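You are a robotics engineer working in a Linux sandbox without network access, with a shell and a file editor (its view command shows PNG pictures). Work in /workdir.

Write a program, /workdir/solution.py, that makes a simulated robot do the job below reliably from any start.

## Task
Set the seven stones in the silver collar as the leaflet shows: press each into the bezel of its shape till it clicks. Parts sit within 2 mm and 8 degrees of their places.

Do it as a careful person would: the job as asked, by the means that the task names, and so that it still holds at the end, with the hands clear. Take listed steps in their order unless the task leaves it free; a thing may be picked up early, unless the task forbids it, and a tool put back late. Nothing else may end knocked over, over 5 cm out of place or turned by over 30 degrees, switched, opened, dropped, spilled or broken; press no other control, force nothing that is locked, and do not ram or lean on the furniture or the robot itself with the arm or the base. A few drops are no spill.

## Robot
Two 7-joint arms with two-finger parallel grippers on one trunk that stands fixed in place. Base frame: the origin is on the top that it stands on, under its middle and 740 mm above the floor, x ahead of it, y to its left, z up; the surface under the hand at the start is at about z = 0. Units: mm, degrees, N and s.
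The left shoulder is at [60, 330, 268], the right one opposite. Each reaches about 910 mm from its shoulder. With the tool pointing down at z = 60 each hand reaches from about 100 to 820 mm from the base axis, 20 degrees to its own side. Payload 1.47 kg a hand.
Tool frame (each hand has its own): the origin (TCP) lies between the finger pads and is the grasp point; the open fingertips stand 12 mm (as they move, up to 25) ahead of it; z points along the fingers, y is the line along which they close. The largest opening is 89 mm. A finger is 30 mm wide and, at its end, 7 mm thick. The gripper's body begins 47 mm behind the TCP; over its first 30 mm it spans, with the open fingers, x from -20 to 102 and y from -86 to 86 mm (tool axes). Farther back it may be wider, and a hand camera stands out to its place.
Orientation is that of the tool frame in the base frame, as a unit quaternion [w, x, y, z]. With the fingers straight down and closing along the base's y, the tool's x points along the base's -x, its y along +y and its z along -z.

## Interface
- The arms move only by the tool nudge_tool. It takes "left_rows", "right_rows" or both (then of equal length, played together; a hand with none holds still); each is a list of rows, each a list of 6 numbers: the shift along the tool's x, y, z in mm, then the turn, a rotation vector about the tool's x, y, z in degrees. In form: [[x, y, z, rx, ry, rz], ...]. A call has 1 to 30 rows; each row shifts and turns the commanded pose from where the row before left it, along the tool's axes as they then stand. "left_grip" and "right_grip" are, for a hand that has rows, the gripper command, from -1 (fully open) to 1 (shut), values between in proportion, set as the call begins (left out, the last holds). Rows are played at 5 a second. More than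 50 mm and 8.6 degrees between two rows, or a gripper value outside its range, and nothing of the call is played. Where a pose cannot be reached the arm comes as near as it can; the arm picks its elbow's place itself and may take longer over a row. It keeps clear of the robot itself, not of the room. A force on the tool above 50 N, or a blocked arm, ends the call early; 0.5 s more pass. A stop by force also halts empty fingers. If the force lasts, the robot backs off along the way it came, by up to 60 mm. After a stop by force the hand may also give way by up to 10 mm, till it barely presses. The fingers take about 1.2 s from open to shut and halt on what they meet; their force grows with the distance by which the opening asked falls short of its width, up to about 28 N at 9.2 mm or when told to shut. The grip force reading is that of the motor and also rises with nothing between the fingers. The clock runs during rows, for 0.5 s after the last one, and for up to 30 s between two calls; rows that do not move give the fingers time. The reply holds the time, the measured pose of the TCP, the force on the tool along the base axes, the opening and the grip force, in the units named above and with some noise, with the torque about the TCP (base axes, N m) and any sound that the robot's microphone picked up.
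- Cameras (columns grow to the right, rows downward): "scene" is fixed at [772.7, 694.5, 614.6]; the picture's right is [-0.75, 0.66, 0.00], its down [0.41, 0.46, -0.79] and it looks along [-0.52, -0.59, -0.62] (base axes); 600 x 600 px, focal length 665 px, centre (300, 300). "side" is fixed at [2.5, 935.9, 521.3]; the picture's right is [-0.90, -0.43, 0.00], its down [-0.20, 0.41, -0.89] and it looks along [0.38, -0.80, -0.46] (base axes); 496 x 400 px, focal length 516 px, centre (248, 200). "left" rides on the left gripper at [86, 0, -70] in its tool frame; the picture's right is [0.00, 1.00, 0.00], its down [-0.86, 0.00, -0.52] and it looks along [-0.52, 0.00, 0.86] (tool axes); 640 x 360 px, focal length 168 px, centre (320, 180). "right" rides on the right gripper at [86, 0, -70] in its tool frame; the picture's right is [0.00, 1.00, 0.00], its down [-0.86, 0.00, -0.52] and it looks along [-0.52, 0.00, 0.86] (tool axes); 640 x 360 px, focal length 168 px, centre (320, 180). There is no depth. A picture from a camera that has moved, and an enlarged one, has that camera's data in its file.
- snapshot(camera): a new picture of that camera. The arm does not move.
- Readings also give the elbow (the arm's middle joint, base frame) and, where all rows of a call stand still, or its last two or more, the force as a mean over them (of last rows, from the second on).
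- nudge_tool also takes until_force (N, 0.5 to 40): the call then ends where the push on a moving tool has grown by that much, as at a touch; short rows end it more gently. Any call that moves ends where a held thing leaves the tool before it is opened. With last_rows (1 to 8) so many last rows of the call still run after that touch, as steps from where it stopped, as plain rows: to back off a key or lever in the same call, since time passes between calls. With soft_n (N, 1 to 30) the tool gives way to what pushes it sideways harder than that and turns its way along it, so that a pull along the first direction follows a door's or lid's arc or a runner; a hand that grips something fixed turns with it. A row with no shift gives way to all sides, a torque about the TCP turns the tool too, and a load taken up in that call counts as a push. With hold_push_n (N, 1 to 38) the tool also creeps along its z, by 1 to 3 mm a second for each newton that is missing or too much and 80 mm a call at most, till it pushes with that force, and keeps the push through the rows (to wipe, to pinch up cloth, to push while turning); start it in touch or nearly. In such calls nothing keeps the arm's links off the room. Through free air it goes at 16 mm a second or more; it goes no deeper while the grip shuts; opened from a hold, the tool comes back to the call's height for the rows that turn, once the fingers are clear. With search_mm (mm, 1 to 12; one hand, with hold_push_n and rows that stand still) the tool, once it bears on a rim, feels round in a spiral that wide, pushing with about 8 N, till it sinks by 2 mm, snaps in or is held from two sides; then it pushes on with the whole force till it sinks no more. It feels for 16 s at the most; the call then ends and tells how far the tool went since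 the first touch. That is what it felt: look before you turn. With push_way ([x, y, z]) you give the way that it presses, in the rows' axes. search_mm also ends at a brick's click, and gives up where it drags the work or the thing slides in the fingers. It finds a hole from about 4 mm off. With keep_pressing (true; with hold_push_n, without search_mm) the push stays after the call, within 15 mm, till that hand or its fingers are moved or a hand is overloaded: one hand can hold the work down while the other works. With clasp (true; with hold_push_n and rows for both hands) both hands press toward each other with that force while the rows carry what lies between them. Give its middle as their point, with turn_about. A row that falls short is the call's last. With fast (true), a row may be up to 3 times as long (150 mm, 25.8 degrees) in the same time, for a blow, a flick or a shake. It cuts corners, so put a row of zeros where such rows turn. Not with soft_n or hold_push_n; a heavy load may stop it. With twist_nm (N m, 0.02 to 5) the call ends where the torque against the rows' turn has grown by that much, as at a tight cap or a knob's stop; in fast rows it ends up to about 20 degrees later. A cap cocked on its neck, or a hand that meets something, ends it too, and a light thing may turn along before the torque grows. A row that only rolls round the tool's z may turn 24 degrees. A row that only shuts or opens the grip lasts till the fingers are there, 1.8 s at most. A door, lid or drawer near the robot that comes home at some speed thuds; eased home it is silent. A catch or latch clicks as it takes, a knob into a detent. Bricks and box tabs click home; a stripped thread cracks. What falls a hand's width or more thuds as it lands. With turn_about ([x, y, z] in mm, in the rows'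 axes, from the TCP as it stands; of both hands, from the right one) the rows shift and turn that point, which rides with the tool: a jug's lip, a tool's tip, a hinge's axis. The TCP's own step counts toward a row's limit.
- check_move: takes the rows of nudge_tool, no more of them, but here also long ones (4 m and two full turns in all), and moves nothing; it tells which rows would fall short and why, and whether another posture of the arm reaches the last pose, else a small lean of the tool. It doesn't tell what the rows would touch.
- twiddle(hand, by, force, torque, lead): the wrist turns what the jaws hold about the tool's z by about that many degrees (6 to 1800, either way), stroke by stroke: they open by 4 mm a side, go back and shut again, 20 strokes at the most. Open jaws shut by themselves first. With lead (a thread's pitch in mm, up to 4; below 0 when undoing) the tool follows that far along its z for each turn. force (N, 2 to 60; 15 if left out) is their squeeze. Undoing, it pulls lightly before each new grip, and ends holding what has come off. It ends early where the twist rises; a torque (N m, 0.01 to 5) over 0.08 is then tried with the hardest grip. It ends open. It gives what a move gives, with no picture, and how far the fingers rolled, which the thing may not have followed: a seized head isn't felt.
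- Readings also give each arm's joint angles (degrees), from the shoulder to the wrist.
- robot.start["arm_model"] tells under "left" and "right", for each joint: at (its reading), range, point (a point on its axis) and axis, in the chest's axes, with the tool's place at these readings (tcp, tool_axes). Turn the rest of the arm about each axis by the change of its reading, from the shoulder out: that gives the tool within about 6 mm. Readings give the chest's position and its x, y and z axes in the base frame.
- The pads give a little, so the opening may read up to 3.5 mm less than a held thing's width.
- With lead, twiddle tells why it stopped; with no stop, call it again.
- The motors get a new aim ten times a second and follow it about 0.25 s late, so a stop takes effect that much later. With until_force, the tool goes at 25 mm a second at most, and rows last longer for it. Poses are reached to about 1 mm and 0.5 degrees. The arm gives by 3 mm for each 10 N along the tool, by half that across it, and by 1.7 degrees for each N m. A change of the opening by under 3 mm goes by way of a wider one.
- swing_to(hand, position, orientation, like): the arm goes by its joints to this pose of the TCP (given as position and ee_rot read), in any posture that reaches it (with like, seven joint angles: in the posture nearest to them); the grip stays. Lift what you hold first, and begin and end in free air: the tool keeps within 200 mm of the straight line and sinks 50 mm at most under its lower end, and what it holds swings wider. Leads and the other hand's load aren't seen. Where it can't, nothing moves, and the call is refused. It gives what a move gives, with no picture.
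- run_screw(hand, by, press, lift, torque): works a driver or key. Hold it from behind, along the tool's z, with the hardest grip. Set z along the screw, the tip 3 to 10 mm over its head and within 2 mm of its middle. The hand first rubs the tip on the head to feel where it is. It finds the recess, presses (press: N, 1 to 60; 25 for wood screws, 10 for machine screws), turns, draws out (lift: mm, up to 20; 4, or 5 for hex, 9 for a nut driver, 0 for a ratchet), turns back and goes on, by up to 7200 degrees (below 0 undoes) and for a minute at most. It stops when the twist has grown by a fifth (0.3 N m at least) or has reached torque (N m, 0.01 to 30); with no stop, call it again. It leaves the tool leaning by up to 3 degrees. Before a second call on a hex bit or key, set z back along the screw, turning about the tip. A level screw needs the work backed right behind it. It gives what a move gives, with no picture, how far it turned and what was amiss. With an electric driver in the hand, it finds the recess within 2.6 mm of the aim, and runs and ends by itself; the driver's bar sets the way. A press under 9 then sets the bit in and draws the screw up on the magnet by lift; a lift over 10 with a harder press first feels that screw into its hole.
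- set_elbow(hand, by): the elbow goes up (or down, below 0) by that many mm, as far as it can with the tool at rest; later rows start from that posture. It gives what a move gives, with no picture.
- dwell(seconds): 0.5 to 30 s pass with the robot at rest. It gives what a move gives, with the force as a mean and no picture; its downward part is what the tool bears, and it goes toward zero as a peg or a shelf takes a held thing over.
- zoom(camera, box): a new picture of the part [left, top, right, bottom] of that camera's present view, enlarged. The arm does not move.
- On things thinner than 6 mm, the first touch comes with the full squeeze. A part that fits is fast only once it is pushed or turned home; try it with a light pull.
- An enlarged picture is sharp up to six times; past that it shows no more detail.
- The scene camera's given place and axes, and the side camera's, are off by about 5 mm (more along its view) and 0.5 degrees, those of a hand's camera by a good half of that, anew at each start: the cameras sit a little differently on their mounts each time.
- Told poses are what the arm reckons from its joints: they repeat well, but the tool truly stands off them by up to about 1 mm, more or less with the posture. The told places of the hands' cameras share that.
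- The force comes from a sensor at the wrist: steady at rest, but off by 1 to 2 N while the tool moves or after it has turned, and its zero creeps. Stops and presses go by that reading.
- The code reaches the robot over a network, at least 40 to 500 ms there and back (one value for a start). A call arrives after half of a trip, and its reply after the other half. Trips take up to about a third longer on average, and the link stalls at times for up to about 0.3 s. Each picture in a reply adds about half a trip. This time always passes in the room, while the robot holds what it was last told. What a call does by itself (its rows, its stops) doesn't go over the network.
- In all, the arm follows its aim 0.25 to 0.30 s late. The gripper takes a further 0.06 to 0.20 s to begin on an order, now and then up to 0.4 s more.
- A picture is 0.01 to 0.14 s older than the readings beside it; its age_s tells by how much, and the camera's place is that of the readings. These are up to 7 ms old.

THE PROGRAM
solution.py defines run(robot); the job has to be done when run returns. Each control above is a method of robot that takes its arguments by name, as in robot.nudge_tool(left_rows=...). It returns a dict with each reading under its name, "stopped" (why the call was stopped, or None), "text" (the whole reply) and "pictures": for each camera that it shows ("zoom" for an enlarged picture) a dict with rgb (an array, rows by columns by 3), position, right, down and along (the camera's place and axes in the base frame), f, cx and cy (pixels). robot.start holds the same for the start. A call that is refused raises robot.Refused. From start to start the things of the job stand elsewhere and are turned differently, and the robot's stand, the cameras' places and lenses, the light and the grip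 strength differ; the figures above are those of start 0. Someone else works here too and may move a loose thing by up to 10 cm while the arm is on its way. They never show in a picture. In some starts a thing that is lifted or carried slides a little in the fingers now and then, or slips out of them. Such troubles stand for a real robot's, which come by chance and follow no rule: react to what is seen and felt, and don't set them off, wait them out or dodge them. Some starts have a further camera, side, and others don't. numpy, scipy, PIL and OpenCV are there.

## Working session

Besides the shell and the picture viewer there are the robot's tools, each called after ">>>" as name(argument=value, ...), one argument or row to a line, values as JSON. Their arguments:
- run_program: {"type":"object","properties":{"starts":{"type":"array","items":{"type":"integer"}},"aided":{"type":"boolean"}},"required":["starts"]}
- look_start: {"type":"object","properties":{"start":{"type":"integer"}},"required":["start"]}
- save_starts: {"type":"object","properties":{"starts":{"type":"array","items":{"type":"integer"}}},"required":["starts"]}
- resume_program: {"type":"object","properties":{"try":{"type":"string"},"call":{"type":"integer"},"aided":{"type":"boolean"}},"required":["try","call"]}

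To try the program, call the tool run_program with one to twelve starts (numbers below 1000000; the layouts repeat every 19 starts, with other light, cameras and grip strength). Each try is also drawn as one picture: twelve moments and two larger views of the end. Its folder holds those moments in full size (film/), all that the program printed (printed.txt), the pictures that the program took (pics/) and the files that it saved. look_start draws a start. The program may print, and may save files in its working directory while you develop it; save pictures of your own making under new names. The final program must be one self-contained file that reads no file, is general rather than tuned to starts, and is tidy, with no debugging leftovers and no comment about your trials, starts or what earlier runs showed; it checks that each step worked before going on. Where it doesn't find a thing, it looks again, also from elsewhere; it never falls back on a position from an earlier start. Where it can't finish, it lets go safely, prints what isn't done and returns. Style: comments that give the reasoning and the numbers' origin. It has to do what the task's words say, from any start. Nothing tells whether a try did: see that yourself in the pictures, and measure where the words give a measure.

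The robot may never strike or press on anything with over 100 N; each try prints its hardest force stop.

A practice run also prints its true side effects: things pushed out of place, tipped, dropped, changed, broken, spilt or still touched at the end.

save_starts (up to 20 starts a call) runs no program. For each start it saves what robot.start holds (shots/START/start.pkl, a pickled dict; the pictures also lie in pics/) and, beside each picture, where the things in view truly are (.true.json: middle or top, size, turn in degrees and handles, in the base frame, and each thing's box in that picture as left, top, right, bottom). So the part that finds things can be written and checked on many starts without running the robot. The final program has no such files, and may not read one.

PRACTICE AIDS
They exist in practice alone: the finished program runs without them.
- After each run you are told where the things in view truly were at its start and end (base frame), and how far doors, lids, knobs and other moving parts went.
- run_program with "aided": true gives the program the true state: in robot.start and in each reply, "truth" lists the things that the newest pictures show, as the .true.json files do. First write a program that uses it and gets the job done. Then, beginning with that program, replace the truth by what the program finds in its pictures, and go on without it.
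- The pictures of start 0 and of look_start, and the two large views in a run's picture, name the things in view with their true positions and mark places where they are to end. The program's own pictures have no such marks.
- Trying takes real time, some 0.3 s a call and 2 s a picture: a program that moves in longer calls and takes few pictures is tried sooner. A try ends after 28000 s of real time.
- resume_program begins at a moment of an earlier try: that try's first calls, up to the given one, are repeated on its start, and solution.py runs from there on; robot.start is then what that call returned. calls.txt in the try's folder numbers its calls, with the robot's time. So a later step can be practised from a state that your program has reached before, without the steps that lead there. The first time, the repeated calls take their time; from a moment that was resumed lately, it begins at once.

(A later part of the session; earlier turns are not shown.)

```bash
cd /workdir && cat src/2_vision.py
```

```text
# ---------------------------------------------------------------- pictures
# A pixel's tint is (log red/green, log blue/green, log green), less that of the
# green table in the same camera. That takes out the camera's and the light's cast.

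TABLE, PAPER, WOOD, VELVET, SILVER = (0, 0), (.25, .02), (.33, -.17), (.12, .24), (.22, .08)
STONE_TINT = {      # each limit lies about halfway between the stone and its nearest background
    "teardrop": lambda red, blue: (red < -.16) & (blue > -.12) & (blue < .36),
    "oval": lambda red, blue: (red > .55) & (blue > -.1 - .3 * red),
    "square": lambda red, blue: (blue > .43) & (red < .35),
    "round": lambda red, blue: (red > .36) & (blue < -.36) & (blue < -.1 - .4 * red),
}


class View:
    """A picture, its camera, and a mask of what is known to stand in the way."""

    def __init__(self, picture, table_tint=0, mount=np.eye(4)):
        told = np.eye(4)
        told[:3] = np.stack([picture[key] for key in ("right", "down", "along", "position")], 1)
        self.pose = told @ mount
        self.from_base = inv(self.pose)
        self.f, self.centre = picture["f"], np.array([picture["cx"], picture["cy"]]) - .5
        smooth = cv2.GaussianBlur(np.asarray(picture["rgb"], np.float32), (0, 0), .7)
        red, green, blue = np.log(smooth + 6).transpose(2, 0, 1)    # + 6 calms the grain in the dark
        self.tint = np.dstack([red - green, blue - green, green]) - np.float32(table_tint)
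        self.hidden = np.zeros(red.shape, bool)

    def pixels(self, in_camera):
        return self.centre + self.f * in_camera[..., :2] / np.maximum(in_camera[..., 2:], 1)

    def project(self, points):
        return self.pixels(place(self.from_base, points))

    def scale_at(self, point):
        """Pixels per mm there."""
        return self.f / max(place(self.from_base, point)[2], 1)

    def rays(self, pixels):
        flat = (np.asarray(pixels, float) - self.centre) / self.f
        rays = flat @ self.pose[:3, :2].T + self.pose[:3, 2]
        return rays / norm(rays, axis=-1, keepdims=True)

    def cover(self, bodies):
        """The pixels that these convex bodies cover."""
        mask = np.zeros(self.hidden.shape, np.uint8)
        for body in bodies:
            corners = np.clip(self.project(body), -2e4, 2e4).round().astype(np.int32)
            cv2.fillConvexPoly(mask, cv2.convexHull(corners), 1)
        return mask > 0

    def read(self, image, pixels):
        """The image's values at these pixels; nan where hidden or outside the picture."""
        image = np.where(self.hidden, np.nan, image)
        return map_coordinates(image, [pixels[..., 1], pixels[..., 0]], order=1, cval=np.nan)

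    def shows(self, point):
        return bool(np.isfinite(self.read(self.tint[..., 2], self.project([point])))[0])

    def likeness(self, tint, tolerance=.09):
        return np.exp(-np.square(self.tint[..., :2] - tint).sum(-1) / tolerance ** 2)

    def stone_mask(self, kind):
        return STONE_TINT[kind](self.tint[..., 0], self.tint[..., 1]) & ~self.hidden


def best_match(views, patches, origin, xs, ys, yaws):
    """Search a level thing's pose about origin, coarse to fine. Returns it and its score.

    A patch is (points on the thing, the tint to be seen there, a weight).
    """
    maps = [[view.likeness(tint) for view in views] for _, tint, _ in patches]
    axes = [np.asarray(axis, float) for axis in (xs, ys, yaws)]
    for _ in range(3):
        tried = lattice(*axes)
        poses = np.array([origin @ level(x, y, 0, yaw) for x, y, yaw in tried])
        score = 0
        for (points, _, weight), images in zip(patches, maps):
            moved = points @ poses[:, :3, :3].transpose(0, 2, 1) + poses[:, None, :3, 3]
            seen = np.hstack([view.read(image, view.project(moved)) for view, image in zip(views, images)])
            # What is mostly out of sight must not win by a few lucky points.
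            score = score + weight * np.nansum(seen, 1) / np.maximum(np.isfinite(seen).sum(1), len(points))
        best = np.argmax(score)
        axes = [at + (axis[1] - axis[0]) * np.linspace(-1.5, 1.5, 9) for at, axis in zip(tried[best], axes)]
    return poses[best], score[best]


def find_board(views):
    """The collar's rough pose, from the pattern of velvet, wood and silver; or None."""
    grid = lattice(np.arange(60, 900, 5), np.arange(-700, 700, 5), [BOARD_TOP])
    velvet = np.fmax.reduce([view.read(view.likeness(VELVET), view.project(grid)) for view in views])
    share = cv2.blur(np.nan_to_num(velvet).reshape(-1, 280), (40, 40)).ravel()
    cloth = lattice(np.arange(-34, 178, 14), np.arange(-98, 99, 14))
    silver = ((norm((cloth - PLATE.mean(0)) / np.ptp(PLATE, axis=0), axis=1) < .5)
              & (norm(cloth - DISC_MIDDLE, axis=1) > DISC_RADIUS) & (cloth[:, 0] < DISC_MIDDLE[0]))
    patches = [(at_height(cloth[silver], 0), SILVER, 1), (at_height(cloth[~silver], 0), VELVET, 1),
               (lattice(np.arange(-25, 170, 15), [-119, 119], [-4]), WOOD, 1)]
    found = []
    for _ in range(3):      # the room holds other bluish surfaces too
        x, y, _ = grid[np.argmax(share)]
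        share[norm(grid[:, :2] - [x, y], axis=1) < 200] = 0
        middle = np.r_[BOARD.mean(0), 0]
        centred = [(points - middle, tint, weight) for points, tint, weight in patches]
        near = np.arange(-36, 37, 9)
        pose, score = best_match(views, centred, frame((x, y, FLOOR)), near, near, np.arange(0, 360, 6))
        found.append((score, pose @ frame(-middle)))
    score, pose = max(found, key=lambda item: item[0])
    return pose if score > 1.2 else None


def find_leaflet(views, collar):
    """The leaflet's pose behind the collar: paper inside its lower edges, none outside; or None."""
    def border(inset):
        foot = [(inset, y) for y in np.linspace(-200, 200, 15)]
        sides = [(up, side * (LEAFLET_HALF - inset)) for side in (1, -1) for up in (15, 40, 65, 90)]
        slope = np.array([LEAFLET_RUN, 0, LEAFLET_TOP]) / np.hypot(LEAFLET_RUN, LEAFLET_TOP)
        return np.array([(slope * up if up > 0 else np.array([up, 0, 0])) + [0, y, 0] for up, y in foot + sides])

    patches = [(border(4), PAPER, 1), (border(-5), PAPER, -1), (border(18), TABLE, -1)]
    pose, score = best_match(views, patches, raised(collar, -FLOOR), np.arange(150, 381, 10),
                             np.arange(-260, 261, 13), np.arange(-28, 29, 4))
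    return pose if score > .35 else None


def spot_stones(view, site):
    """All blobs of a stone's colour and size: (kind, middle, how telling the sighting is)."""
    known = [place(site.leaflet, LEAFLET)]     # it has stones printed on it
    known += [place(site.collar, np.vstack([seat.stone, seat.wall])) for seat in site.filled]
    free = ~view.cover(known)
    plain = np.maximum(view.likeness(TABLE, .13), view.likeness(PAPER, .13))
    eye, found = view.pose[:3, 3], []
    for kind, outline in OUTLINE.items():
        mask = (view.stone_mask(kind) & free).astype(np.uint8)
        if kind == "round":     # the bezels have its colour, but are thin
            size = int(np.clip(5 * view.scale_at(site.collar[:3, 3]), 2, 25)) | 1
            thick = cv2.morphologyEx(mask, cv2.MORPH_OPEN, cv2.getStructuringElement(cv2.MORPH_ELLIPSE, (size, size)))
            mask = np.where(view.cover([site.board_block()]), thick, mask)
        _, _, stats, middles = cv2.connectedComponentsWithStats(mask)
        for count, middle in zip(stats[1:, cv2.CC_STAT_AREA], middles[1:]):
            ray = view.rays(middle)
            if count < 6 or ray[2] > -.25:
                continue
            point = eye + ray * (FLOOR + 7 - eye[2]) / ray[2]
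            on_board = site.on_board(point, -3)
            if not on_board:
                point = eye + ray * (9 - eye[2]) / ray[2]
            area = count / view.scale_at(point) ** 2 * (ray @ view.pose[:3, 2])
            size = area / cv2.contourArea(outline.astype(np.float32))
            around = view.read(plain, view.project(at_height(point[:2] + 30 * NORMALS, 2)))
            if .35 < size < 2.4 and site.in_reach(point) and (on_board or np.mean(around > .4) > .25):
                found.append((kind, point, np.sqrt(count) * min(size, 1)))
    return found


# ---------------------------------------------------------------- fitting outlines

EDGE_NOISE = .15    # mm: about a pixel of an enlarged hand picture
FIXED = 1e-3        # the spread of an unknown that is to stay as it is


def gold_edge(red, blue, _light):
    """Along lines that lead outward: where yellow ends."""
    return -gaussian_filter1d(np.clip(red - blue, 0, 1.1), 2, order=1)


def stone_edge(kind):
    def strength(red, blue, light):
        """Along lines that lead outward: sharp changes, with none of the stone's colour beyond.

        Colour alone won't do: the polished walls mirror what they stand on.
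        """
        change = norm([gaussian_filter1d(c, 1.5, order=1) for c in (red, blue, .5 * light)], axis=0)
        own = STONE_TINT[kind](red, blue)
        beyond = np.cumsum(own[:, ::-1], 1)[:, ::-1]
        return change / (1 + np.square(beyond / 8))
    return strength


def find_edges(view, body, to_camera, reach, strength):
    """Points on a convex body's outline, their normals, and the edges found within reach of them."""
    flat = view.pixels(place(to_camera, body))
    hull = cv2.convexHull(flat.astype(np.float32), returnPoints=False)[:, 0]
    hull = np.r_[hull, hull[0]]
    scale = view.f / max(place(to_camera, body.mean(0))[2], 30)
    sides = np.diff(flat[hull], axis=0)
    run = np.r_[0, np.cumsum(norm(sides, axis=1))]
    stops = np.linspace(0, run[-1], 64, endpoint=False)
    points = np.stack([np.interp(stops, run, axis) for axis in body[hull].T], 1)
    normals = sides[np.searchsorted(run, stops, "right") - 1, ::-1] * [1, -1]
    normals /= norm(normals, axis=1, keepdims=True)
    offsets = np.arange(-reach * scale - 1, reach * scale + 1.1, .5)
    lines = view.pixels(place(to_camera, points))[:, None] + offsets[:, None] * normals[:, None]
    tints = np.array([view.read(view.tint[..., c], lines) for c in range(3)])
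    seen = np.isfinite(tints).all((0, 2))
    edges = strength(*np.nan_to_num(tints)) * np.exp(-.5 * np.square(offsets / offsets[0]))
    targets = lines[np.arange(len(lines)), edges.argmax(1)]
    # A line with no more than grain on it counts as a miss, far enough off to have no pull.
    faint = edges.max(1) < .008
    targets[faint] += 30 * scale * normals[faint]
    return points[seen], normals[seen] / scale, targets[seen]


def fit_edges(views, bodies, to_cameras, spread, reaches, strength):
    """Fit the unknowns x of to_cameras(x), the bodies' pose in each view, to the edges seen.

    Returns x and the share of the visible outline that then lies on an edge.
    """
    x = np.zeros(len(spread))
    for reach in reaches:
        found = [[np.concatenate(part) for part in zip(*(find_edges(view, body, pose, reach, strength)
                                                         for body in bodies))]
                 for view, pose in zip(views, to_cameras(x))]

        def misfit(x, found=found):
            return np.concatenate([((view.pixels(place(pose, points)) - targets) * normals).sum(1)
                                   for view, pose, (points, normals, targets) in zip(views, to_cameras(x), found)])

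        if len(misfit(x)) < 12:
            return x, 0
        noise = max(EDGE_NOISE, reach / 5)
        x = solve(lambda x: misfit(x) / noise, x, spread)
    return x, np.mean(abs(misfit(x)) < 2 * EDGE_NOISE)


def stone_blob(view, kind, near, site):
    """The convex outline of the stone that shows closest to that point, as rays; or None."""
    scale = view.scale_at(near)
    filled = view.cover([place(site.collar, seat.stone) for seat in site.filled])
    mask = (view.stone_mask(kind) & ~filled).astype(np.uint8)
    # Closing mends highlights; opening removes the bezels and what they mirror.
    for operation, mm in ((cv2.MORPH_CLOSE, .6), (cv2.MORPH_OPEN, 5 if site.on_board(near, 0) else 1.5)):
        size = int(mm * scale) | 1
        mask = cv2.morphologyEx(mask, operation, cv2.getStructuringElement(cv2.MORPH_ELLIPSE, (size, size)))
    blobs = [blob[:, 0] for blob in cv2.findContours(mask, cv2.RETR_EXTERNAL, cv2.CHAIN_APPROX_NONE)[0]
             if cv2.contourArea(blob) > 90 * scale ** 2]
    if not blobs:
        return None
    blob = min(blobs, key=lambda blob: norm(blob.mean(0) - view.project(near)))
    return view.rays(cv2.convexHull(blob)[:, 0])


def rough_poses(views, blobs, kind):
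    """The poses that best explain the blobs: one upright, one on its side, one upside down."""
    eyes = [view.pose[:3, 3] for view in views]
    sights = [(blob.min(0) + blob.max(0)) / norm(blob.min(0) + blob.max(0)) for blob in blobs]
    across = [np.eye(3) - np.outer(sight, sight) for sight in sights]
    middle = np.linalg.solve(sum(across), sum(a @ eye for a, eye in zip(across, eyes)))
    cameras = [inv(frame(eye, turn_onto([0, 0, 1], sight))) for eye, sight in zip(eyes, sights)]

    def extents(points, eye):
        """How far the points' outline reaches along each of NORMALS, in mm at the stone."""
        return (points[:, :2] / points[:, 2:] @ NORMALS.T).max(0) * norm(middle - eye)

    seen = np.array([extents(blob @ camera[:3, :3].T, eye) for blob, camera, eye in zip(blobs, cameras, eyes)])
    body = BODY[kind] - MIDDLE

    def misfit(pose):
        gaps = np.array([extents(place(camera @ pose, body), eye) for camera, eye in zip(cameras, eyes)]) - seen
        shifts = gaps @ NORMALS * 2 / len(NORMALS)      # each view may be off as a whole
        return np.r_[(gaps - shifts @ NORMALS.T).ravel() / .4, shifts.ravel()]

    poses = []
    for tilts in ((0, 15, 30), (60, 90, 120), (155, 180)):
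        tried = [frame(middle, np.r_[tilt * heading(way), 0]) @ level(0, 0, 0, spin) for tilt in tilts
                 for way in np.linspace(0, 360, 1 + int(18 * np.sin(np.radians(tilt))), endpoint=False)
                 for spin in range(0, SYMMETRY[kind], 15)]
        start = min(tried, key=lambda pose: np.log1p(np.square(misfit(pose) / 2)).sum())
        x = solve(lambda x: misfit(start @ frame(x[:3], x[3:])), np.zeros(6), [5, 5, 5, 15, 15, 15])
        poses.append(start @ frame(x[:3], x[3:]) @ frame(-MIDDLE))
    return poses


def refine_stone(views, kind, pose, spread, reaches):
    """Fit a stone's pose to its edges; spread is the doubt in its place (base axes) and turn (its own)."""
    def moved(x):
        return frame(x[:3]) @ pose @ frame(MIDDLE, x[3:6]) @ frame(-MIDDLE)

    def to_cameras(x):      # the arm's own error differs a little from view to view
        return [view.from_base @ frame(slack) @ moved(x) for view, slack in zip(views, x[6:].reshape(-1, 3))]

    slack = [.3 if len(views) > 1 else FIXED] * 3 * len(views)
    x, share = fit_edges(views, [BODY[kind]], to_cameras, list(spread) + slack, reaches, stone_edge(kind))
    return moved(x), share


def recheck_stone(view, kind, pose):
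    """Correct a stone's place and heading from one picture; None if it isn't about there."""
    pose, share = refine_stone([view], kind, pose, [3, 3, FIXED, FIXED, FIXED, 6], (3, 2, 1.2, .7, .7))
    return pose if share > .45 else None


def recheck_collar(view, collar, seat):
    """Correct the collar's pose from the bezels around this one; None if they aren't about there."""
    def moved(x):
        return collar @ seat.pose @ level(x[0], x[1], 0, x[2]) @ inv(seat.pose)

    fits = [fit_edges([view], [other.wall for other in SEATS], lambda x: [view.from_base @ moved(x)],
                      [5, 5, 3], reaches + (1.5, .8, .8), gold_edge) for reaches in ((2.5,), (8, 6, 4, 2.5))]
    x, share = max(fits, key=lambda fit: fit[1])
    return moved(x) if share > .45 else None


def measure_stone(views, kind, near, site):
    """The full pose of the stone seen near that point from two or more sides; or None."""
    blobs = [stone_blob(view, kind, near, site) for view in views]
    if any(blob is None for blob in blobs):
        return None
    fits = [refine_stone(views, kind, pose, [3, 3, 3, 10, 10, 10], (2, 1.2, .7, .7))
            for pose in rough_poses(views, blobs, kind)]
    free = fits[0][0]
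    flat = level(*place(free, MIDDLE) - MIDDLE, bearing(free[:, 0]))
    fits.append(refine_stone(views, kind, flat, [3, 3, 3, FIXED, FIXED, 10], (2, 1.2, .7, .7)))
    # Stones mostly lie flat, seldom overturned, and never float.
    merits = [share + bonus - .05 * max(site.misfit_to_ground(place(pose, BODY[kind])) - 1.2, 0)
              for (pose, share), bonus in zip(fits, (0, -.08, -.08, .06))]
    pose, share = fits[np.argmax(merits)]
    if share < .45:
        return None
    # Distance is what pictures tell worst: slide the stone along the line of sight onto the ground.
    sight = np.mean([view.pose[:3, 3] for view in views], 0) - pose[:3, 3]
    return frame(-sight / sight[2] * site.height_over_ground(place(pose, BODY[kind]))) @ pose
```

```bash
cd /workdir && cat src/3_arm.py
```

```text
# ---------------------------------------------------------------- the workplace

@dataclass(eq=False)
class Stone:
    """A loose stone: where it was last seen, how well, and how often it was tried there."""
    kind: str
    middle: np.ndarray
    weight: float = np.inf
    tries: int = 0


class Site:
    """What stands where, and a map of heights over the table with a cell for each mm."""
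    CORNER, CELLS = np.array([-200, -1000]), (1300, 2000)

    def __init__(self, collar, leaflet, shoulders):
        self.collar = self.board = collar       # the collar has a little play on its board
        self.leaflet, self.shoulders = leaflet, shoulders
        self.filled, self.stones = [], []
        self.mats = np.zeros(self.CELLS, np.float32)
        self.heights = None
        self.redraw()

    def free_seats(self, kind):
        return [seat for seat in SEATS if seat.kind == kind and seat not in self.filled]

    def in_reach(self, point):
        return point[0] > -30 and min(norm(point[:2] - shoulder) for shoulder in self.shoulders) < 900

    def on_board(self, point, margin):
        local = place(inv(self.board), point)[:2]
        return bool(np.all((local > BOARD.min(0) - margin) & (local < BOARD.max(0) + margin)))

    def board_block(self):
        return place(self.board, np.vstack([at_height(BOARD, -FLOOR), at_height(BOARD, 0)]))

    def cells(self, points):
        index = np.round(np.asarray(points)[..., :2] - self.CORNER).astype(int)
        index = np.clip(index, 0, np.array(self.CELLS) - 1)
        return index[..., 0], index[..., 1]

    def note_stones(self, views, near=None):
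        """Bring the list of loose stones up to date, everywhere or only around a point."""
        fresh = []
        for kind, middle, weight in sorted((found for view in views for found in spot_stones(view, self)),
                                           key=lambda found: -found[2]):
            if near is not None and norm(middle - near) > 170:      # farther off, the view is too flat
                continue
            # Two stones are never closer than a round one is wide.
            same = [stone for stone in fresh + self.stones if stone.kind == kind and norm(stone.middle - middle) < 17]
            stone = same[0] if same else Stone(kind, middle)
            if stone not in fresh:
                stone.middle, stone.weight = middle, weight
                fresh.append(stone)
        unseen = [stone for stone in self.stones if stone not in fresh]
        self.stones = fresh + [stone for stone in unseen if near is None or norm(stone.middle - near) > 70
                               or not any(view.shows(stone.middle) for view in views)]

    def note_mats(self, views, stone):
        """Tell mat from bare table around a stone, and fill in what the stone hides."""
        span = np.arange(-45, 46)
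        points = lattice(span, span, [MAT_TOP / 2]) + np.r_[np.round(stone.middle[:2]), 0]
        mat = table = 0
        for view in views:
            own = cv2.dilate(view.stone_mask(stone.kind).astype(np.uint8), None,
                             iterations=int(2 * view.scale_at(stone.middle)) + 1) > 0
            pixels = view.project(points)
            mat = mat + np.nan_to_num(view.read(view.likeness(PAPER, .12) * ~own, pixels))
            table = table + np.nan_to_num(view.read(view.likeness(TABLE, .12) * ~own, pixels))
        lead = (mat - table).reshape(len(span), -1)
        lead = cv2.GaussianBlur(lead, (0, 0), 1) + .1 * cv2.GaussianBlur(lead, (0, 0), 7)
        self.mats[self.cells(points)] = MAT_TOP * (lead.ravel() > 0)

    def redraw(self, without=None):
        """Draw the height map anew, leaving out the stone that is being handled."""
        plate = np.minimum(PLATE, [DISC_MIDDLE[0] + 2, np.inf])
        shapes = [(place(self.board, at_height(outline, 0)), top) for outline, top in (
            (BOARD, BOARD_TOP), (plate, FLOOR), (DISC_MIDDLE + (DISC_RADIUS + 6) * NORMALS, DISC_TOP),
            (PINS[0], FLOOR + RIM), (PINS[1], FLOOR + RIM))]
        shapes += [(place(self.collar, seat.wall), FLOOR + RIM) for seat in SEATS]
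        shapes += [(place(self.collar, seat.stone), FLOOR + TOP) for seat in self.filled]
        shapes += [(stone.middle[:2] + (np.ptp(OUTLINE[stone.kind][:, 0]) / 2 + 3) * NORMALS, stone.middle[2] + 10)
                   for stone in self.stones if stone is not without]
        self.heights = self.mats.copy()
        for points, top in sorted(shapes, key=lambda shape: shape[1]):
            corners = np.stack(self.cells(points)[::-1], 1).astype(np.int32)
            cv2.fillConvexPoly(self.heights, cv2.convexHull(corners), float(top))

    def headroom(self, points):
        """The least height of these points over what lies beneath them."""
        return (points[:, 2] - self.heights[self.cells(points)]).min()

    def ground_around(self, body):
        """The heights around each of a body's points; edges in the map may be 3 off."""
        return np.array([self.heights[self.cells(body[:, :2] + 3 * way)] for way in NORMALS[::6]])

    def misfit_to_ground(self, body):
        """How far a body surely floats over, or is sunk in, the ground."""
        ground = self.ground_around(body)
        floating, sunk = (body[:, 2] - ground.max(0)).min(), (ground.min(0) - body[:, 2]).max()
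        hollow = RIM if self.on_board(body.mean(0), 0) else 0      # the map has the bezels solid
        return max(floating, sunk - hollow, 0)

    def height_over_ground(self, body):
        """The height of a body's lowest point over the level that it seems to rest on; 0 if none."""
        gap = min(body[:, 2].min() - np.unique(self.ground_around(body)), key=abs)
        return gap if abs(gap) < 3.5 else 0

    def leaflet_gap(self, points):
        x, y, z = place(inv(self.leaflet), points).T
        before = (z * LEAFLET_RUN - x * LEAFLET_TOP) / np.hypot(LEAFLET_RUN, LEAFLET_TOP)
        section = np.max([before, -x, x - LEAFLET_DEPTH, z - LEAFLET_TOP, 0 * x], 0)
        return np.hypot(section, np.maximum(abs(y) - LEAFLET_HALF, 0)).min()

    def clear_of_robot(self, points):
        """Whether the points keep off the arms' columns and the post between them."""
        low = points[points[:, 2] < 330, :2]
        columns = [(shoulder, 72) for shoulder in self.shoulders] + [(0, 50)]
        return all(np.all(norm(low - axis, axis=1) > radius) for axis, radius in columns)


# ---------------------------------------------------------------- the arms

STILL = [[0.0] * 6]


class Arm:
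    """One arm: its readings, its camera, and paths that keep off the things on the table.

    Paths are straight in the arm's own terms (reach, swing about the shoulder, height,
    roll of the camera away from outward, two tilts). So the hand goes round the arm's
    column, and the wrist never rolls through its stop, which lies toward the shoulder.
    """

    def __init__(self, robot, side):
        self.robot, self.side, self.reply = robot, side, robot.start
        self.aim = self.pose
        self.grasp = None
        self.sounds = []
        model = robot.start["arm_model"][side]
        chest = np.eye(4)
        chest[:3] = np.c_[np.transpose(robot.start["chest axes"]), robot.start["chest position"]]
        self.zero, self.limits = np.array(model["at"]), np.array(model["range"])
        self.points, self.axes = place(chest, model["point"]), np.array(model["axis"]) @ chest[:3, :3].T
        self.zero_tool = self.pose
        self.shoulder = self.points[0, :2]
        self.roll_sign = -np.sign(self.axes[6] @ self.zero_tool[:3, 2])
        self.rest = self.aloft(280, 25, 90)     # swung out of the other arm's way
        self.lens = View(robot.start["pictures"][side])
        # The camera's told place on the tool, and the correction that calibration finds for it.
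        self.camera, self.mount = inv(self.pose) @ self.lens.pose, np.eye(4)
        self.table_tint = self.find_table_tint(self.lens)

    @staticmethod
    def find_table_tint(view):
        """The table is the greenest large surface below the hand."""
        pixels = view.project(lattice(np.arange(100, 600, 10), np.arange(-420, 420, 10), [0]))
        tints = np.stack([view.read(view.tint[..., c], pixels) for c in range(3)], 1)
        tints = tints[np.isfinite(tints[:, 0])]
        paleness = tints[:, 0] + tints[:, 1]
        return np.median(tints[paleness < np.percentile(paleness, 10) + .12], 0)

    # Readings

    @property
    def pose(self):
        w, x, y, z = self.reply[self.side + "_ee_rot"]
        return frame(self.reply[self.side + "_position"], Rotation.from_quat([x, y, z, w]).as_rotvec(degrees=True))

    @property
    def joints(self):
        return np.array(self.reply[self.side + "_joint angles"], float)

    @property
    def opening(self):
        return self.reply[self.side + "_grip_width"]

    @property
    def holding(self):
        return self.grasp is not None and self.opening > TOP - 2     # no stone is thinner than it is high

    @property
    def clicked(self):
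        """A stone snaps into its bezel, and pops if it comes out again."""
        return self.sounds[-1:] in (["snap"], ["click"])

    def listen(self, reply):
        heard = str(reply.get("heard", ""))
        self.sounds += sorted((word for word in ("snap", "click", "pop") if word in heard), key=heard.rfind)

    def look(self, points):
        """A new picture, enlarged to hold these points; it is sharp up to six times."""
        size = np.array(self.lens.hidden.shape[::-1])
        pixels = np.clip(self.lens.pixels(place(inv(self.pose @ self.camera @ self.mount), points)), 0, size)
        half = size / 2 * np.clip((np.ptp(pixels, axis=0) / size).max(), 1 / 6, .9)
        middle = np.clip((pixels.min(0) + pixels.max(0)) / 2, half, size - half)
        reply = self.robot.zoom(camera=self.side, box=np.r_[middle - half, middle + half].round(2).tolist())
        self.listen(reply)
        view = View(reply["pictures"]["zoom"], self.table_tint, self.mount)
        view.hidden = view.cover([place(self.pose, block) for block in finger_blocks(self.opening)])
        return view

    # Planning

    def to_terms(self, pose):
        out = pose[:2, 3] - self.shoulder
        local = level(0, 0, 0, -bearing(out)) @ pose
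        tilt = turn_onto([0, 0, -1], local[:3, 2])
        return np.r_[norm(out), bearing(out), pose[2, 3], bearing((frame(turn=-tilt) @ local)[:, 0]), tilt[:2]]

    def from_terms(self, terms):
        reach, swing, z, roll, *tilt = terms
        return level(*self.shoulder, 0, swing) @ frame((reach, 0, z), (*tilt, 0)) @ level(0, 0, 0, roll) @ DOWN

    def aloft(self, reach, swing, roll):
        """A pose far above all that stands on the table; the angles count away from the other arm."""
        side = np.sign(self.shoulder[1])
        return self.from_terms([reach, side * swing, 420, side * roll, 0, 0])

    @staticmethod
    def easy_lean(reach):
        """Upright, the elbow is folded at a reach of 235 and straight at 700; beyond, the hand leans."""
        return .235 * max(260 - reach, 0) - min(.28 * max(reach - 680, 0), 50)

    def strain(self, pose):
        """How awkward a pose is, in degrees of lean or their worth; infinite if out of the question."""
        reach, _, _, roll, *tilt = self.to_terms(pose)
        if abs(roll) > 150 or norm(tilt) > 64:
            return np.inf
        return norm(np.subtract(tilt, [0, self.easy_lean(reach)])) + (roll / 30) ** 2

    def links(self, joints):
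        """The joints' points and axes and the tool's pose at these angles."""
        moved, points, axes = np.eye(4), [], []
        for point, axis, angle in zip(self.points, self.axes, joints - self.zero):
            points.append(place(moved, point))
            axes.append(moved[:3, :3] @ axis)
            joint = frame(turn=axis * angle)
            joint[:3, 3] = point - joint[:3, :3] @ point
            moved = moved @ joint
        return np.array(points), np.array(axes), moved @ self.zero_tool

    def posture(self, pose, joints, site):
        """The angles near these that give the pose with the elbow up; None if strained or unclear."""
        for _ in range(12):
            points, axes, tool = self.links(joints)
            turn = cv2.Rodrigues(pose[:3, :3] @ tool[:3, :3].T)[0].ravel()
            miss = np.r_[(pose[:3, 3] - tool[:3, 3]) / 200, turn]     # 200 mm weigh as one radian
            if norm(miss) < .005:
                break
            slope = np.vstack([np.cross(axes, tool[:3, 3] - points).T / 200, axes.T])
            back = slope.T @ inv(slope @ slope.T + 1e-3 * np.eye(6))
            relax = -.1 * np.radians(joints) * [0, 0, 1, 0, 0, 0, 0]
            change = back @ miss + relax - back @ slope @ relax
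            joints = joints + np.degrees(change) * min(1, .4 / abs(change).max())
        else:
            return None
        if np.any(joints < self.limits[:, 0] + 6) or np.any(joints > self.limits[:, 1] - 6):
            return None
        wrist = place(pose, [0, 0, -247])
        spine = np.vstack([np.linspace(points[3], points[4], 8), np.linspace(wrist, points[6], 3)])
        return joints if site.leaflet_gap(spine) > 75 else None     # the links are up to 60 in radius

    def follow(self, poses, joints, site, hand, headroom):
        """The angles after going through these poses; None if the arm can't, or the hand's points touch."""
        for pose in poses:
            points = place(pose, hand)
            if site.leaflet_gap(points) < 8 or site.headroom(points) < headroom or not site.clear_of_robot(points):
                return None
        for pose in poses:
            joints = self.posture(pose, joints, site)
            if joints is None:
                break
        return joints

    def can_hold(self, pose, site, hand, headroom):
        """A quick test of one pose, come to from an easy upright one."""
        terms = self.to_terms(pose)
        easy = np.r_[380, terms[1], 150, terms[3], 0, 0]
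        joints = np.array([terms[1] * np.sign(self.axes[0, 2]), -10, 0, 143, 0, 47, terms[3] * self.roll_sign])
        halfway = self.posture(self.from_terms((easy + terms) / 2), joints, site)
        return self.follow([pose], joints if halfway is None else halfway, site, hand, headroom) is not None

    def stretch(self, corners):
        """Poses along straight lines between terms, well within a row (50 mm, 8.6 degrees) of each other."""
        poses = []
        for a, b in zip(corners, corners[1:]):
            coarse = [self.from_terms(terms) for terms in np.linspace(a, b, 7)]
            steps = np.array([step_between(p, q) for p, q in zip(coarse, coarse[1:])])
            pace = 25 if self.grasp else 40
            count = 6 * max(norm(steps[:, :3], axis=1).max() / pace, norm(steps[:, 3:], axis=1).max() / 8)
            poses += [self.from_terms(terms) for terms in np.linspace(a, b, int(count) + 2)[1:]]
        return poses

    def route(self, start, goal, joints, site, hand):
        """A clear path and the angles at its end, or None: direct, else drawn in and then also higher."""
        a, b = self.to_terms(start), self.to_terms(goal)
        ways = [[]]
        for z in (0, 150, 340):
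            near_a, near_b = (np.r_[290, end[1], max(end[2], z), end[3], 0, 0] for end in (a, b))
            over_a, over_b = (np.r_[end[:2], max(end[2] + 30, z), end[3:]] for end in (a, b))
            ways += [[over_a, over_b], [near_a], [near_b], [near_a, near_b]]
        for way in ways:
            poses = self.stretch([a, *way, b])
            end = self.follow(poses, joints, site, hand, 4)
            if end is not None:
                return poses, end
        return None

    def rows_for(self, poses):
        return [step_between(a, b).tolist() for a, b in zip([self.aim] + poses, poses)]

    def confirms(self, poses):
        """Whether the robot itself finds all these poses in reach."""
        picks = np.unique(np.linspace(0, len(poses) - 1, 30).round().astype(int))
        try:
            reply = self.robot.check_move(**{self.side + "_rows": self.rows_for([poses[i] for i in picks])})
        except self.robot.Refused:
            return False
        return "fall short" not in reply["text"]

    # Moving

    def nudge(self, rows, opening=None, **options):
        """Play rows. Returns whether all were played out; if not, the aim is where the tool got."""
        if opening is not None:
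            options[self.side + "_grip"] = float(np.clip(1 - 2 * opening / OPEN, -1, 1))
        try:
            self.reply = self.robot.nudge_tool(**{self.side + "_rows": rows}, **options)
        except self.robot.Refused as refusal:
            raise Setback(f"a move was refused: {refusal}") from refusal
        self.listen(self.reply)
        done = not self.reply["stopped"] and "out of reach" not in self.reply["text"]
        lost = self.grasp and not self.holding
        if not done or lost or "hold_push_n" in options:
            self.aim = self.pose
        if lost:
            raise Setback(f"the {self.grasp.kind} stone is no longer in the fingers")
        return done

    def travel(self, poses, opening=None):
        for first in range(0, len(poses), 29):
            part = poses[first:first + 29]
            if not self.nudge(self.rows_for(part) + STILL, opening):
                raise Setback(f"the {self.side} arm did not get there ({self.reply['stopped'] or 'out of reach'})")
            self.aim = part[-1]

    def line(self, goal, pace=20):
        step = step_between(self.aim, goal)
        count = int(max(norm(step[:3]) / pace, norm(step[3:]) / 6)) + 1
        return [self.aim @ frame(step[:3] * i / count, step[3:] * i / count) for i in range(1, count + 1)]

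    def feel_to(self, goal):
        """Go slowly, ending at a touch (5 N is clear of the sensor's noise). Returns how far short that was."""
        if self.nudge(self.rows_for(self.line(goal, 3.5)), until_force=5):
            self.aim = goal
        return norm(self.aim[:3, 3] - goal[:3, 3])

    def settle(self, tolerance):
        """Take out what the tool lags its aim by. Small steps overshoot, so each is cut short."""
        for _ in range(3):
            miss = step_between(self.pose, self.aim)
            if norm(miss[:3]) < tolerance or norm(miss[:3]) > 4:
                break
            self.nudge([(.7 * miss).tolist()] + STILL)

    def press(self, force, **options):
        self.nudge(STILL * 8, hold_push_n=force, **options)

    def let_go(self):
        """Open just enough to be free of the stone: there may be other stones close by."""
        self.grasp = None
        self.nudge(STILL, self.opening + RELEASE)

    def rise(self, z=80):
        if self.aim[2, 3] < z - 1:
            self.travel(self.line(raised(self.aim, z - self.aim[2, 3])))

    def soar(self, goal):
        """Go to a pose aloft while the table is still unknown: straight up first."""
        start = self.to_terms(self.aim)
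        start[3] = self.roll_sign * self.joints[6] + wrap(start[3] - self.roll_sign * self.joints[6])
        above = np.r_[start[:2], max(start[2], 360), start[3:]]
        self.travel(self.stretch([start, above, self.to_terms(goal)]), OPEN)

    def go(self, goal, site, opening=OPEN):
        """Go there by a clear path. Returns False, without moving, if there is none."""
        hand = self.grasp.points() if self.grasp else hand_points(opening)
        found = self.route(self.aim, goal, self.joints, site, hand)
        if found is None or not self.confirms(found[0]):
            return False
        self.travel(found[0], None if self.grasp else opening)
        return True

    def must_go(self, goal, site, opening=OPEN):
        if not self.go(goal, site, opening):
            raise Setback(f"the {self.side} arm finds no clear path")
```

```bash
cd /workdir && cat src/4_grasp.py src/hooks.py; cat dev/sub.py dev/lg
```

```text
# ---------------------------------------------------------------- grasps

APPROACH = 40   # from this far off, the open fingertips are above all the stones, set ones too


@dataclass
class Grasp:
    kind: str
    tool: np.ndarray    # the tool's pose as it grips
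    hold: np.ndarray    # the stone's pose in the tool's frame
    width: float
    opening: float      # before it grips

    def points(self):
        return np.vstack([hand_points(self.width), place(self.hold, BODY[self.kind])])

    def tool_for(self, stone_pose):
        return stone_pose @ inv(self.hold)

    def backed_off(self, distance):
        """As nearly straight up as the fingers can go while sliding along the stone's walls."""
        up = self.tool[2, :3] * [1, 0, 1]
        return self.tool @ frame(distance * up / norm(up))

    def lifted(self):
        """High enough for the stone to pass over those that are set."""
        return raised(self.tool, max(FLOOR + TOP + 9 - place(self.tool, self.points())[:, 2].min(), 15))


def sighting_pose(tool):
    """Up and back from a pose in a bezel, so far that the camera sees the bezel ahead of the stone."""
    return frame(np.r_[-25 * heading(bearing(tool[:, 0])), 22]) @ tool


def pinches(kind):
    """The ways to pinch a stone's wall: a frame between the two lines of touch, at the
    height of the stone's centre of mass; the width; and how far the lines are staggered."""
    for angle in range(0, 360, 15):
        spun = level(0, 0, 0, angle)
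        along, across = (OUTLINE[kind] @ spun[:2, :2]).T
        touch = [along[abs(across - end) < .05].mean() for end in (across.min(), across.max())]
        if np.ptp(touch) < .45 * np.ptp(across):    # within the pads' friction
            middle = spun @ frame((np.mean(touch), (across.min() + across.max()) / 2, 5.5))
            yield middle, round(np.ptp(across), 1), np.ptp(touch)


def bite(hold, width, stagger):
    """How much of the wall's height the pads cover, on the worse side; hold is that of a pinch's frame."""
    lines = place(hold, lattice([-stagger / 2, stagger / 2], [0], np.arange(.1, WALL, .2) - 5.5))
    beyond = np.maximum([abs(lines[:, 0]) - 11, lines[:, 2] - tip_length(width) + 4], 0)
    return .2 * (norm(beyond, axis=0) < 4).reshape(2, -1).sum(1).min()


def grasps_for(kind, pose, arm, site, firm):
    """Grasps that the arm can get to with the fingers clear, best first, each with the arm's angles there.

    A firm grasp, fit for pressing, is squarely across the stone's narrowest width and upright on it.
    """
    options = []
    for number, (middle, width, stagger) in enumerate(pinches(kind)):
        if firm and (stagger > 1 or width > np.ptp(OUTLINE[kind][:, 1]) + .3):
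            continue
        for lean in [0] if firm else range(-180, 180, 5):
            axes = DOWN @ frame(turn=(0, lean, 0)) @ frame((0, 0, -tip_length(width)))
            strain = arm.strain(pose @ middle @ axes)
            if strain > 90 or abs((pose @ middle)[2, 1]) > .55:
                continue
            # At a depth of 1.4 the fingertips are 4.1 over the stone's base, just clear of a rim.
            for aside, depth in product((0, 5, -5, 10, -10), (1.4, .3) if firm else (3.8, 2.6, 1.4, .3)):
                tool = axes @ frame((aside, 0, depth))
                held = bite(inv(tool), width, stagger)
                cost = strain + stagger + 1.5 * abs(aside) - 8 * min(held, 6) + .1 * abs(lean)
                if held > 1.9:
                    options += [(cost - 3 * play, (number, lean),
                                 Grasp(kind, pose @ middle @ tool, inv(middle @ tool), width, width + play))
                                for play in (10, 5)]
    ruled_out = set()
    for _, attitude, grasp in sorted(options, key=lambda option: option[0]):
        fingers = finger_points(grasp.width, grasp.opening, 1.2)
        if attitude in ruled_out or any(site.headroom(place(grasp.backed_off(way), fingers)) < .8
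                                        for way in (0, 8, 16, 24)):
            continue
        hand, over = hand_points(grasp.opening), grasp.backed_off(APPROACH)
        found = (all(arm.can_hold(tool, site, hand, 0) for tool in (grasp.tool, over, grasp.lifted()))
                 and arm.route(arm.aim, over, arm.joints, site, hand))
        if found and arm.confirms(found[0][::4] + [over, grasp.tool, grasp.lifted()]):
            yield grasp, found[1]
        else:
            ruled_out.add(attitude)


def can_deliver(grasp, joints, goal, over, arm, site):
    """Whether the held stone can be brought, by way of the pose over, to where the tool is at goal."""
    return (site.headroom(place(goal, finger_points(grasp.width, grasp.width + RELEASE, 1.2))) > .5
            and all(arm.can_hold(tool, site, hand_points(grasp.width), 0) for tool in (goal, over))
            and arm.route(grasp.lifted(), over, joints, site, grasp.points()) is not None)


def plan_setting(kind, pose, arm, site):
    """A grasp and a seat into which it takes the stone; or None."""
    for grasp, joints in islice(grasps_for(kind, pose, arm, site, firm=True), 12):
        options = []
        for seat, spin in product(site.free_seats(kind), range(0, 360, SYMMETRY[kind])):
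            spun = replace(grasp, hold=grasp.hold @ level(0, 0, 0, spin))
            goal = spun.tool_for(site.collar @ seat.pose)
            options.append((arm.strain(goal) + .05 * norm(goal[:3, 3] - pose[:3, 3]), spun, seat, goal))
        for cost, spun, seat, goal in sorted(options, key=lambda option: option[0]):
            if cost < np.inf and can_deliver(spun, joints, goal, sighting_pose(goal), arm, site):
                return spun, seat
    return None


def spot_on_disc(grasp, joints, arm, site, on_side=False):
    """The tool's pose for laying the held stone on the disc; or None.

    Let go at a tilt of 30, a stone falls on its base. The hand leans only so far, so
    one that lay upside down may have to be put on its side first.
    """
    options = []
    for yaw, lean in product(range(0, 360, 15), range(-60, 61, 5)):
        tool = site.board @ level(*DISC_MIDDLE, 0, yaw) @ DOWN @ frame(turn=(0, lean, 0))
        pose = tool @ grasp.hold
        tilt = tilt_of(pose)
        if tilt < 35 or on_side and 80 < tilt < 98:
            body = place(pose, BODY[grasp.kind])
            unturned = wrap(bearing(pose[:, 0]) - bearing(site.collar[:, 0])) if grasp.kind == "teardrop" else 0
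            for aside in [(0, 0), *32 * NORMALS[::8]]:
                goal = frame(np.r_[tool[:2, 3] - body.mean(0)[:2] + aside, DISC_TOP - body[:, 2].min()]) @ tool
                options.append((arm.strain(goal) + 2 * tilt + (unturned / 30) ** 2 + norm(aside), goal))
    for cost, goal in sorted(options, key=lambda option: option[0]):
        if cost < np.inf and can_deliver(grasp, joints, goal, raised(goal, 20), arm, site):
            return goal
    return None


def plan_laying(kind, pose, arm, site):
    """A grasp, and the tool's pose in which it lays the stone on the disc; or None."""
    for grasp, joints in islice(grasps_for(kind, pose, arm, site, firm=False), 40):
        goal = spot_on_disc(grasp, joints, arm, site, on_side=tilt_of(pose) > 120)
        if goal is not None:
            return grasp, goal
    return None




# ======== development hooks
import pickle as _pk, time as _time, traceback as _tb, os as _os
np.set_printoptions(precision=2, suppress=True, linewidth=200)
_LOG = open('log.txt', 'w'); _S = {'truth': {}, 't': 0, 'n': 0, 'rec': [], 'data': []}
def log(*a): print(f"[{_S['n']} {_S['t']:.0f}s]", *a, file=_LOG, flush=True)
def _strip(r):
    r = dict(r); r['pictures'] = {c: dict(p, rgb=cv2.imencode('.png', np.asarray(p['rgb']))[1]) for c, p in r.get('pictures', {}).items()}
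    return r
class _Rec:
    def __init__(s, robot):
        s._r = robot; s.start = robot.start; s.Refused = robot.Refused; _S['rec'].append(('start', {}, _strip(s.start))); _S['truth'] = s.start.get('truth') or []; _S['truth0'] = _S['truth']
    def __getattr__(s, name):
        def call(**k):
            _S['n'] += 1
            try: r = getattr(s._r, name)(**k)
            except s.Refused as e:
                log('REFUSED', name, e); _S['rec'].append((name, k, str(e))); raise
            _S['rec'].append((name, k, _strip(r))); _S['t'] = r.get('time', _S['t'])
            if r.get('pictures'): _S['truth'] = r.get('truth') or []
            if name == 'check_move':
                if 'fall short' in r['text']: log('  check:', r['text'][:200])
            elif name != 'zoom':
                h = 'left' if 'left_rows' in k or k.get('hand') == 'left' else 'right'
                ex = {a[:5]: (b.split('): ')[-1][:48] if isinstance(b, str) else b) for a, b in r.items() if not (a.startswith(('left_', 'right_', 'stopped ')) or a in ('text', 'truth', 'pictures', 'time', 'chest position', 'chest axes') or 'allow' in a) and b is not None}
                log('   .', name[:5], h[0], len(k.get(h + '_rows', [])), {a: round(b, 2) for a, b in k.items() if isinstance(b, (int, float))} or '', r[h + '_position'], 'F', r[h + '_ft_force'], 'w', r[h + '_grip_width'], 'q', [round(x) for x in r[h + '_joint angles']], ex or '')
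            elif r.get('heard'): log('heard', r['heard'])
            return r
        return call
def _true(name, p=None, key='truth'):
    c = [t for t in _S[key] if name in t['name']]
    return min(c, key=lambda t: 0 if p is None else norm(np.array(t['centre']) - p)) if c else None
def _cmp(kind, T):
    c = place(T, [-5 if kind == 'teardrop' else 0, 0, 6.3]); t = _true(kind, c)
    s = f'{kind} {c} yaw {bearing(T[:, 0]):.1f} tilt {tilt_of(T):.1f}'
    if t: s += f" | err {c - t['centre']} dyaw {0 if kind == 'round' else wrap(bearing(T[:, 0]) - t['yaw'] - (45 if kind == 'square' else 90), SYMMETRY[kind]):.1f} truetilt {t['tilt']}"
    return s
_vi = View.__init__
def _vinit(s, picture, *a):
    _vi(s, picture, *a); s.n = _S['n']; s.args = a; s.rgb = picture['rgb']
View.__init__ = _vinit
def _wrap(owner, name, after):
    g = globals() if owner is None else None
    f = g[name] if g else getattr(owner, name, None)
    if f is None: return
    def w(*a, **k):
        t0 = _time.process_time()
        try: r = f(*a, **k)
        except Setback as e:
            log('SETBACK in', name, e); raise
        _S['cpu'] = round(_time.process_time() - t0, 1); after(r, *a, **k); return r
    if g: g[name] = w
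    else: setattr(owner, name, w)
_wrap(None, 'best_match', lambda r, *a: log('  match', r[0][:3, 3], round(bearing(r[0][:, 0]), 1), round(r[1], 2), 'cpu', _S['cpu']))
def _lf(r, *a):
    t = _true('leaflet', key='truth0')
    if t and r is not None: log('leaflet err', place(r, [96.5, 0, 133]) - t['centre'], round(wrap(bearing(r[:, 0]) - 90 - t['yaw']), 1))
_wrap(None, 'find_leaflet', _lf)
_wrap(None, 'fit_edges', lambda r, v, b, t, s, re, st: log('  gold' if st is gold_edge else '    edges', r[0][:9 if st is gold_edge else 6], round(r[1], 2)))
def _ms(r, views, kind, near, site):
    log('STONE', _cmp(kind, r) if r is not None else (kind, near, None), 'cpu', _S['cpu'])
    i, j = site.cells(near)
    _S['data'].append(dict(views=[(v.n, v.args, np.packbits(v.hidden)) for v in views], kind=kind, near=near.copy(), truth=_true(kind, near), collar=site.collar, leaflet=site.leaflet, filled=[SEATS.index(s) for s in site.filled], result=r))
_wrap(None, 'measure_stone', _ms)
def _ns(r, site, *a, **k):
    out = []
    for s in site.stones:
        t = _true(s.kind, s.middle) ; out.append(f"{s.kind[:2]}({s.middle[0]:.0f},{s.middle[1]:.0f}) w{s.weight:.0f}" + (f" e{norm(s.middle - t['centre']):.0f}" if t else ''))
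    log('stones', len(out), ', '.join(out))
_wrap(Site, 'note_stones', _ns)
_wrap(Job, 'calibrate', lambda r, job, arm: log('calib', r, arm.side, job.site.collar[:3, 3], round(bearing(job.site.collar[:, 0]), 2), step_between(np.eye(4), arm.mount)))
def _g(g): return f"hold {step_between(DOWN, g.hold)} w {g.width} open {g.opening} tooltilt {180 - tilt_of(g.tool):.0f}"
_wrap(None, 'plan_setting', lambda r, k, p, arm, s: log('PLAN set', arm.side, r and (_g(r[0]), SEATS.index(r[1]), 'roll', round(arm.to_terms(r[0].tool)[3])), 'cpu', _S['cpu']))
_wrap(None, 'plan_laying', lambda r, k, p, arm, s: log('PLAN lay', arm.side, r and (_g(r[0]), arm.to_terms(r[0].tool), arm.to_terms(r[1])), 'cpu', _S['cpu']))
def _fe(r, v, b, t, s, re, st): _S['share'] = round(r[1], 2)
_wrap(None, 'fit_edges', _fe)
def _rs(r, view, kind, pose):
    log('RECHECK', None if r is None else (step_between(inv(_S["tool"]) @ pose, inv(_S["tool"]) @ r)[5].round(1), _S["tool"][:3, :3].T @ (r - pose)[:3, 3], _cmp(kind, r)), _S['share'])
    _S['data'].append(dict(views=[(view.n, view.args, np.packbits(view.hidden))], kind=kind, pose=pose, result=r, tool=_S["tool"], truth=_true(kind, pose[:3, 3])))
_wrap(None, 'recheck_stone', _rs)
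_wrap(Job, 'note_set', lambda r, job, stone, seat: log('SET', seat.kind, SEATS.index(seat)))
_wrap(Job, 'line_up', lambda r, job, seat: log('goal', r[:3, 3]))
_wrap(Job, 'advance', lambda *a: None)
_wrap(Job, 'inspect', lambda r, job: log('inspect', r))
_wrap(Arm, 'look', lambda r, arm, p: _S.update(tool=arm.pose))
#MORE
_run = run
def run(robot):
    t0 = _time.time()
    try: _run(_Rec(robot))
    except Exception: log('CRASH', _tb.format_exc()); print('CRASH')
    log('end real', round(_time.time() - t0), 'cpu', round(_time.process_time()))
    _pk.dump((_S['rec'], _S['data']), open('rec.pkl', 'wb'))
def sub(f,a,b,n=1):
    import glob
    f=glob.glob('/workdir/src/'+f+'*')[0]
    s=open(f).read(); assert s.count(a)>=1,(f,a); open(f,'w').write(s.replace(a,b) if n==0 else s.replace(a,b,n))
#!/bin/bash
# lg run start [from to] : brief log, or full between call numbers
f=$(printf "/workdir/runs/%03d_start$2/log.txt" $1)
if [ -z "$3" ]; then grep -v '   \. \|  edges\| match \|] stones\|SETBACK in advance' $f | sed 's/array//g; s/np.float64//g; s/  */ /g' | cut -c1-${W:-190}
else awk -v a=$3 -v b=$4 '{n=substr($1,2)+0} n>=a && n<=b' $f | grep -v '  edges' | sed "s/array//g; s/np.float64//g; s/  */ /g; s/'//g; s/_grip//; s/ nudge//; s/stopped: stopped in row [0-9]* ([a-z ]*)://; s/; the commanded pose is now the measured one//; s/the [a-z]* tool went since the first touch*/went/; s/, or is held from two sides//" | cut -c1-${W:-260}; fi
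```

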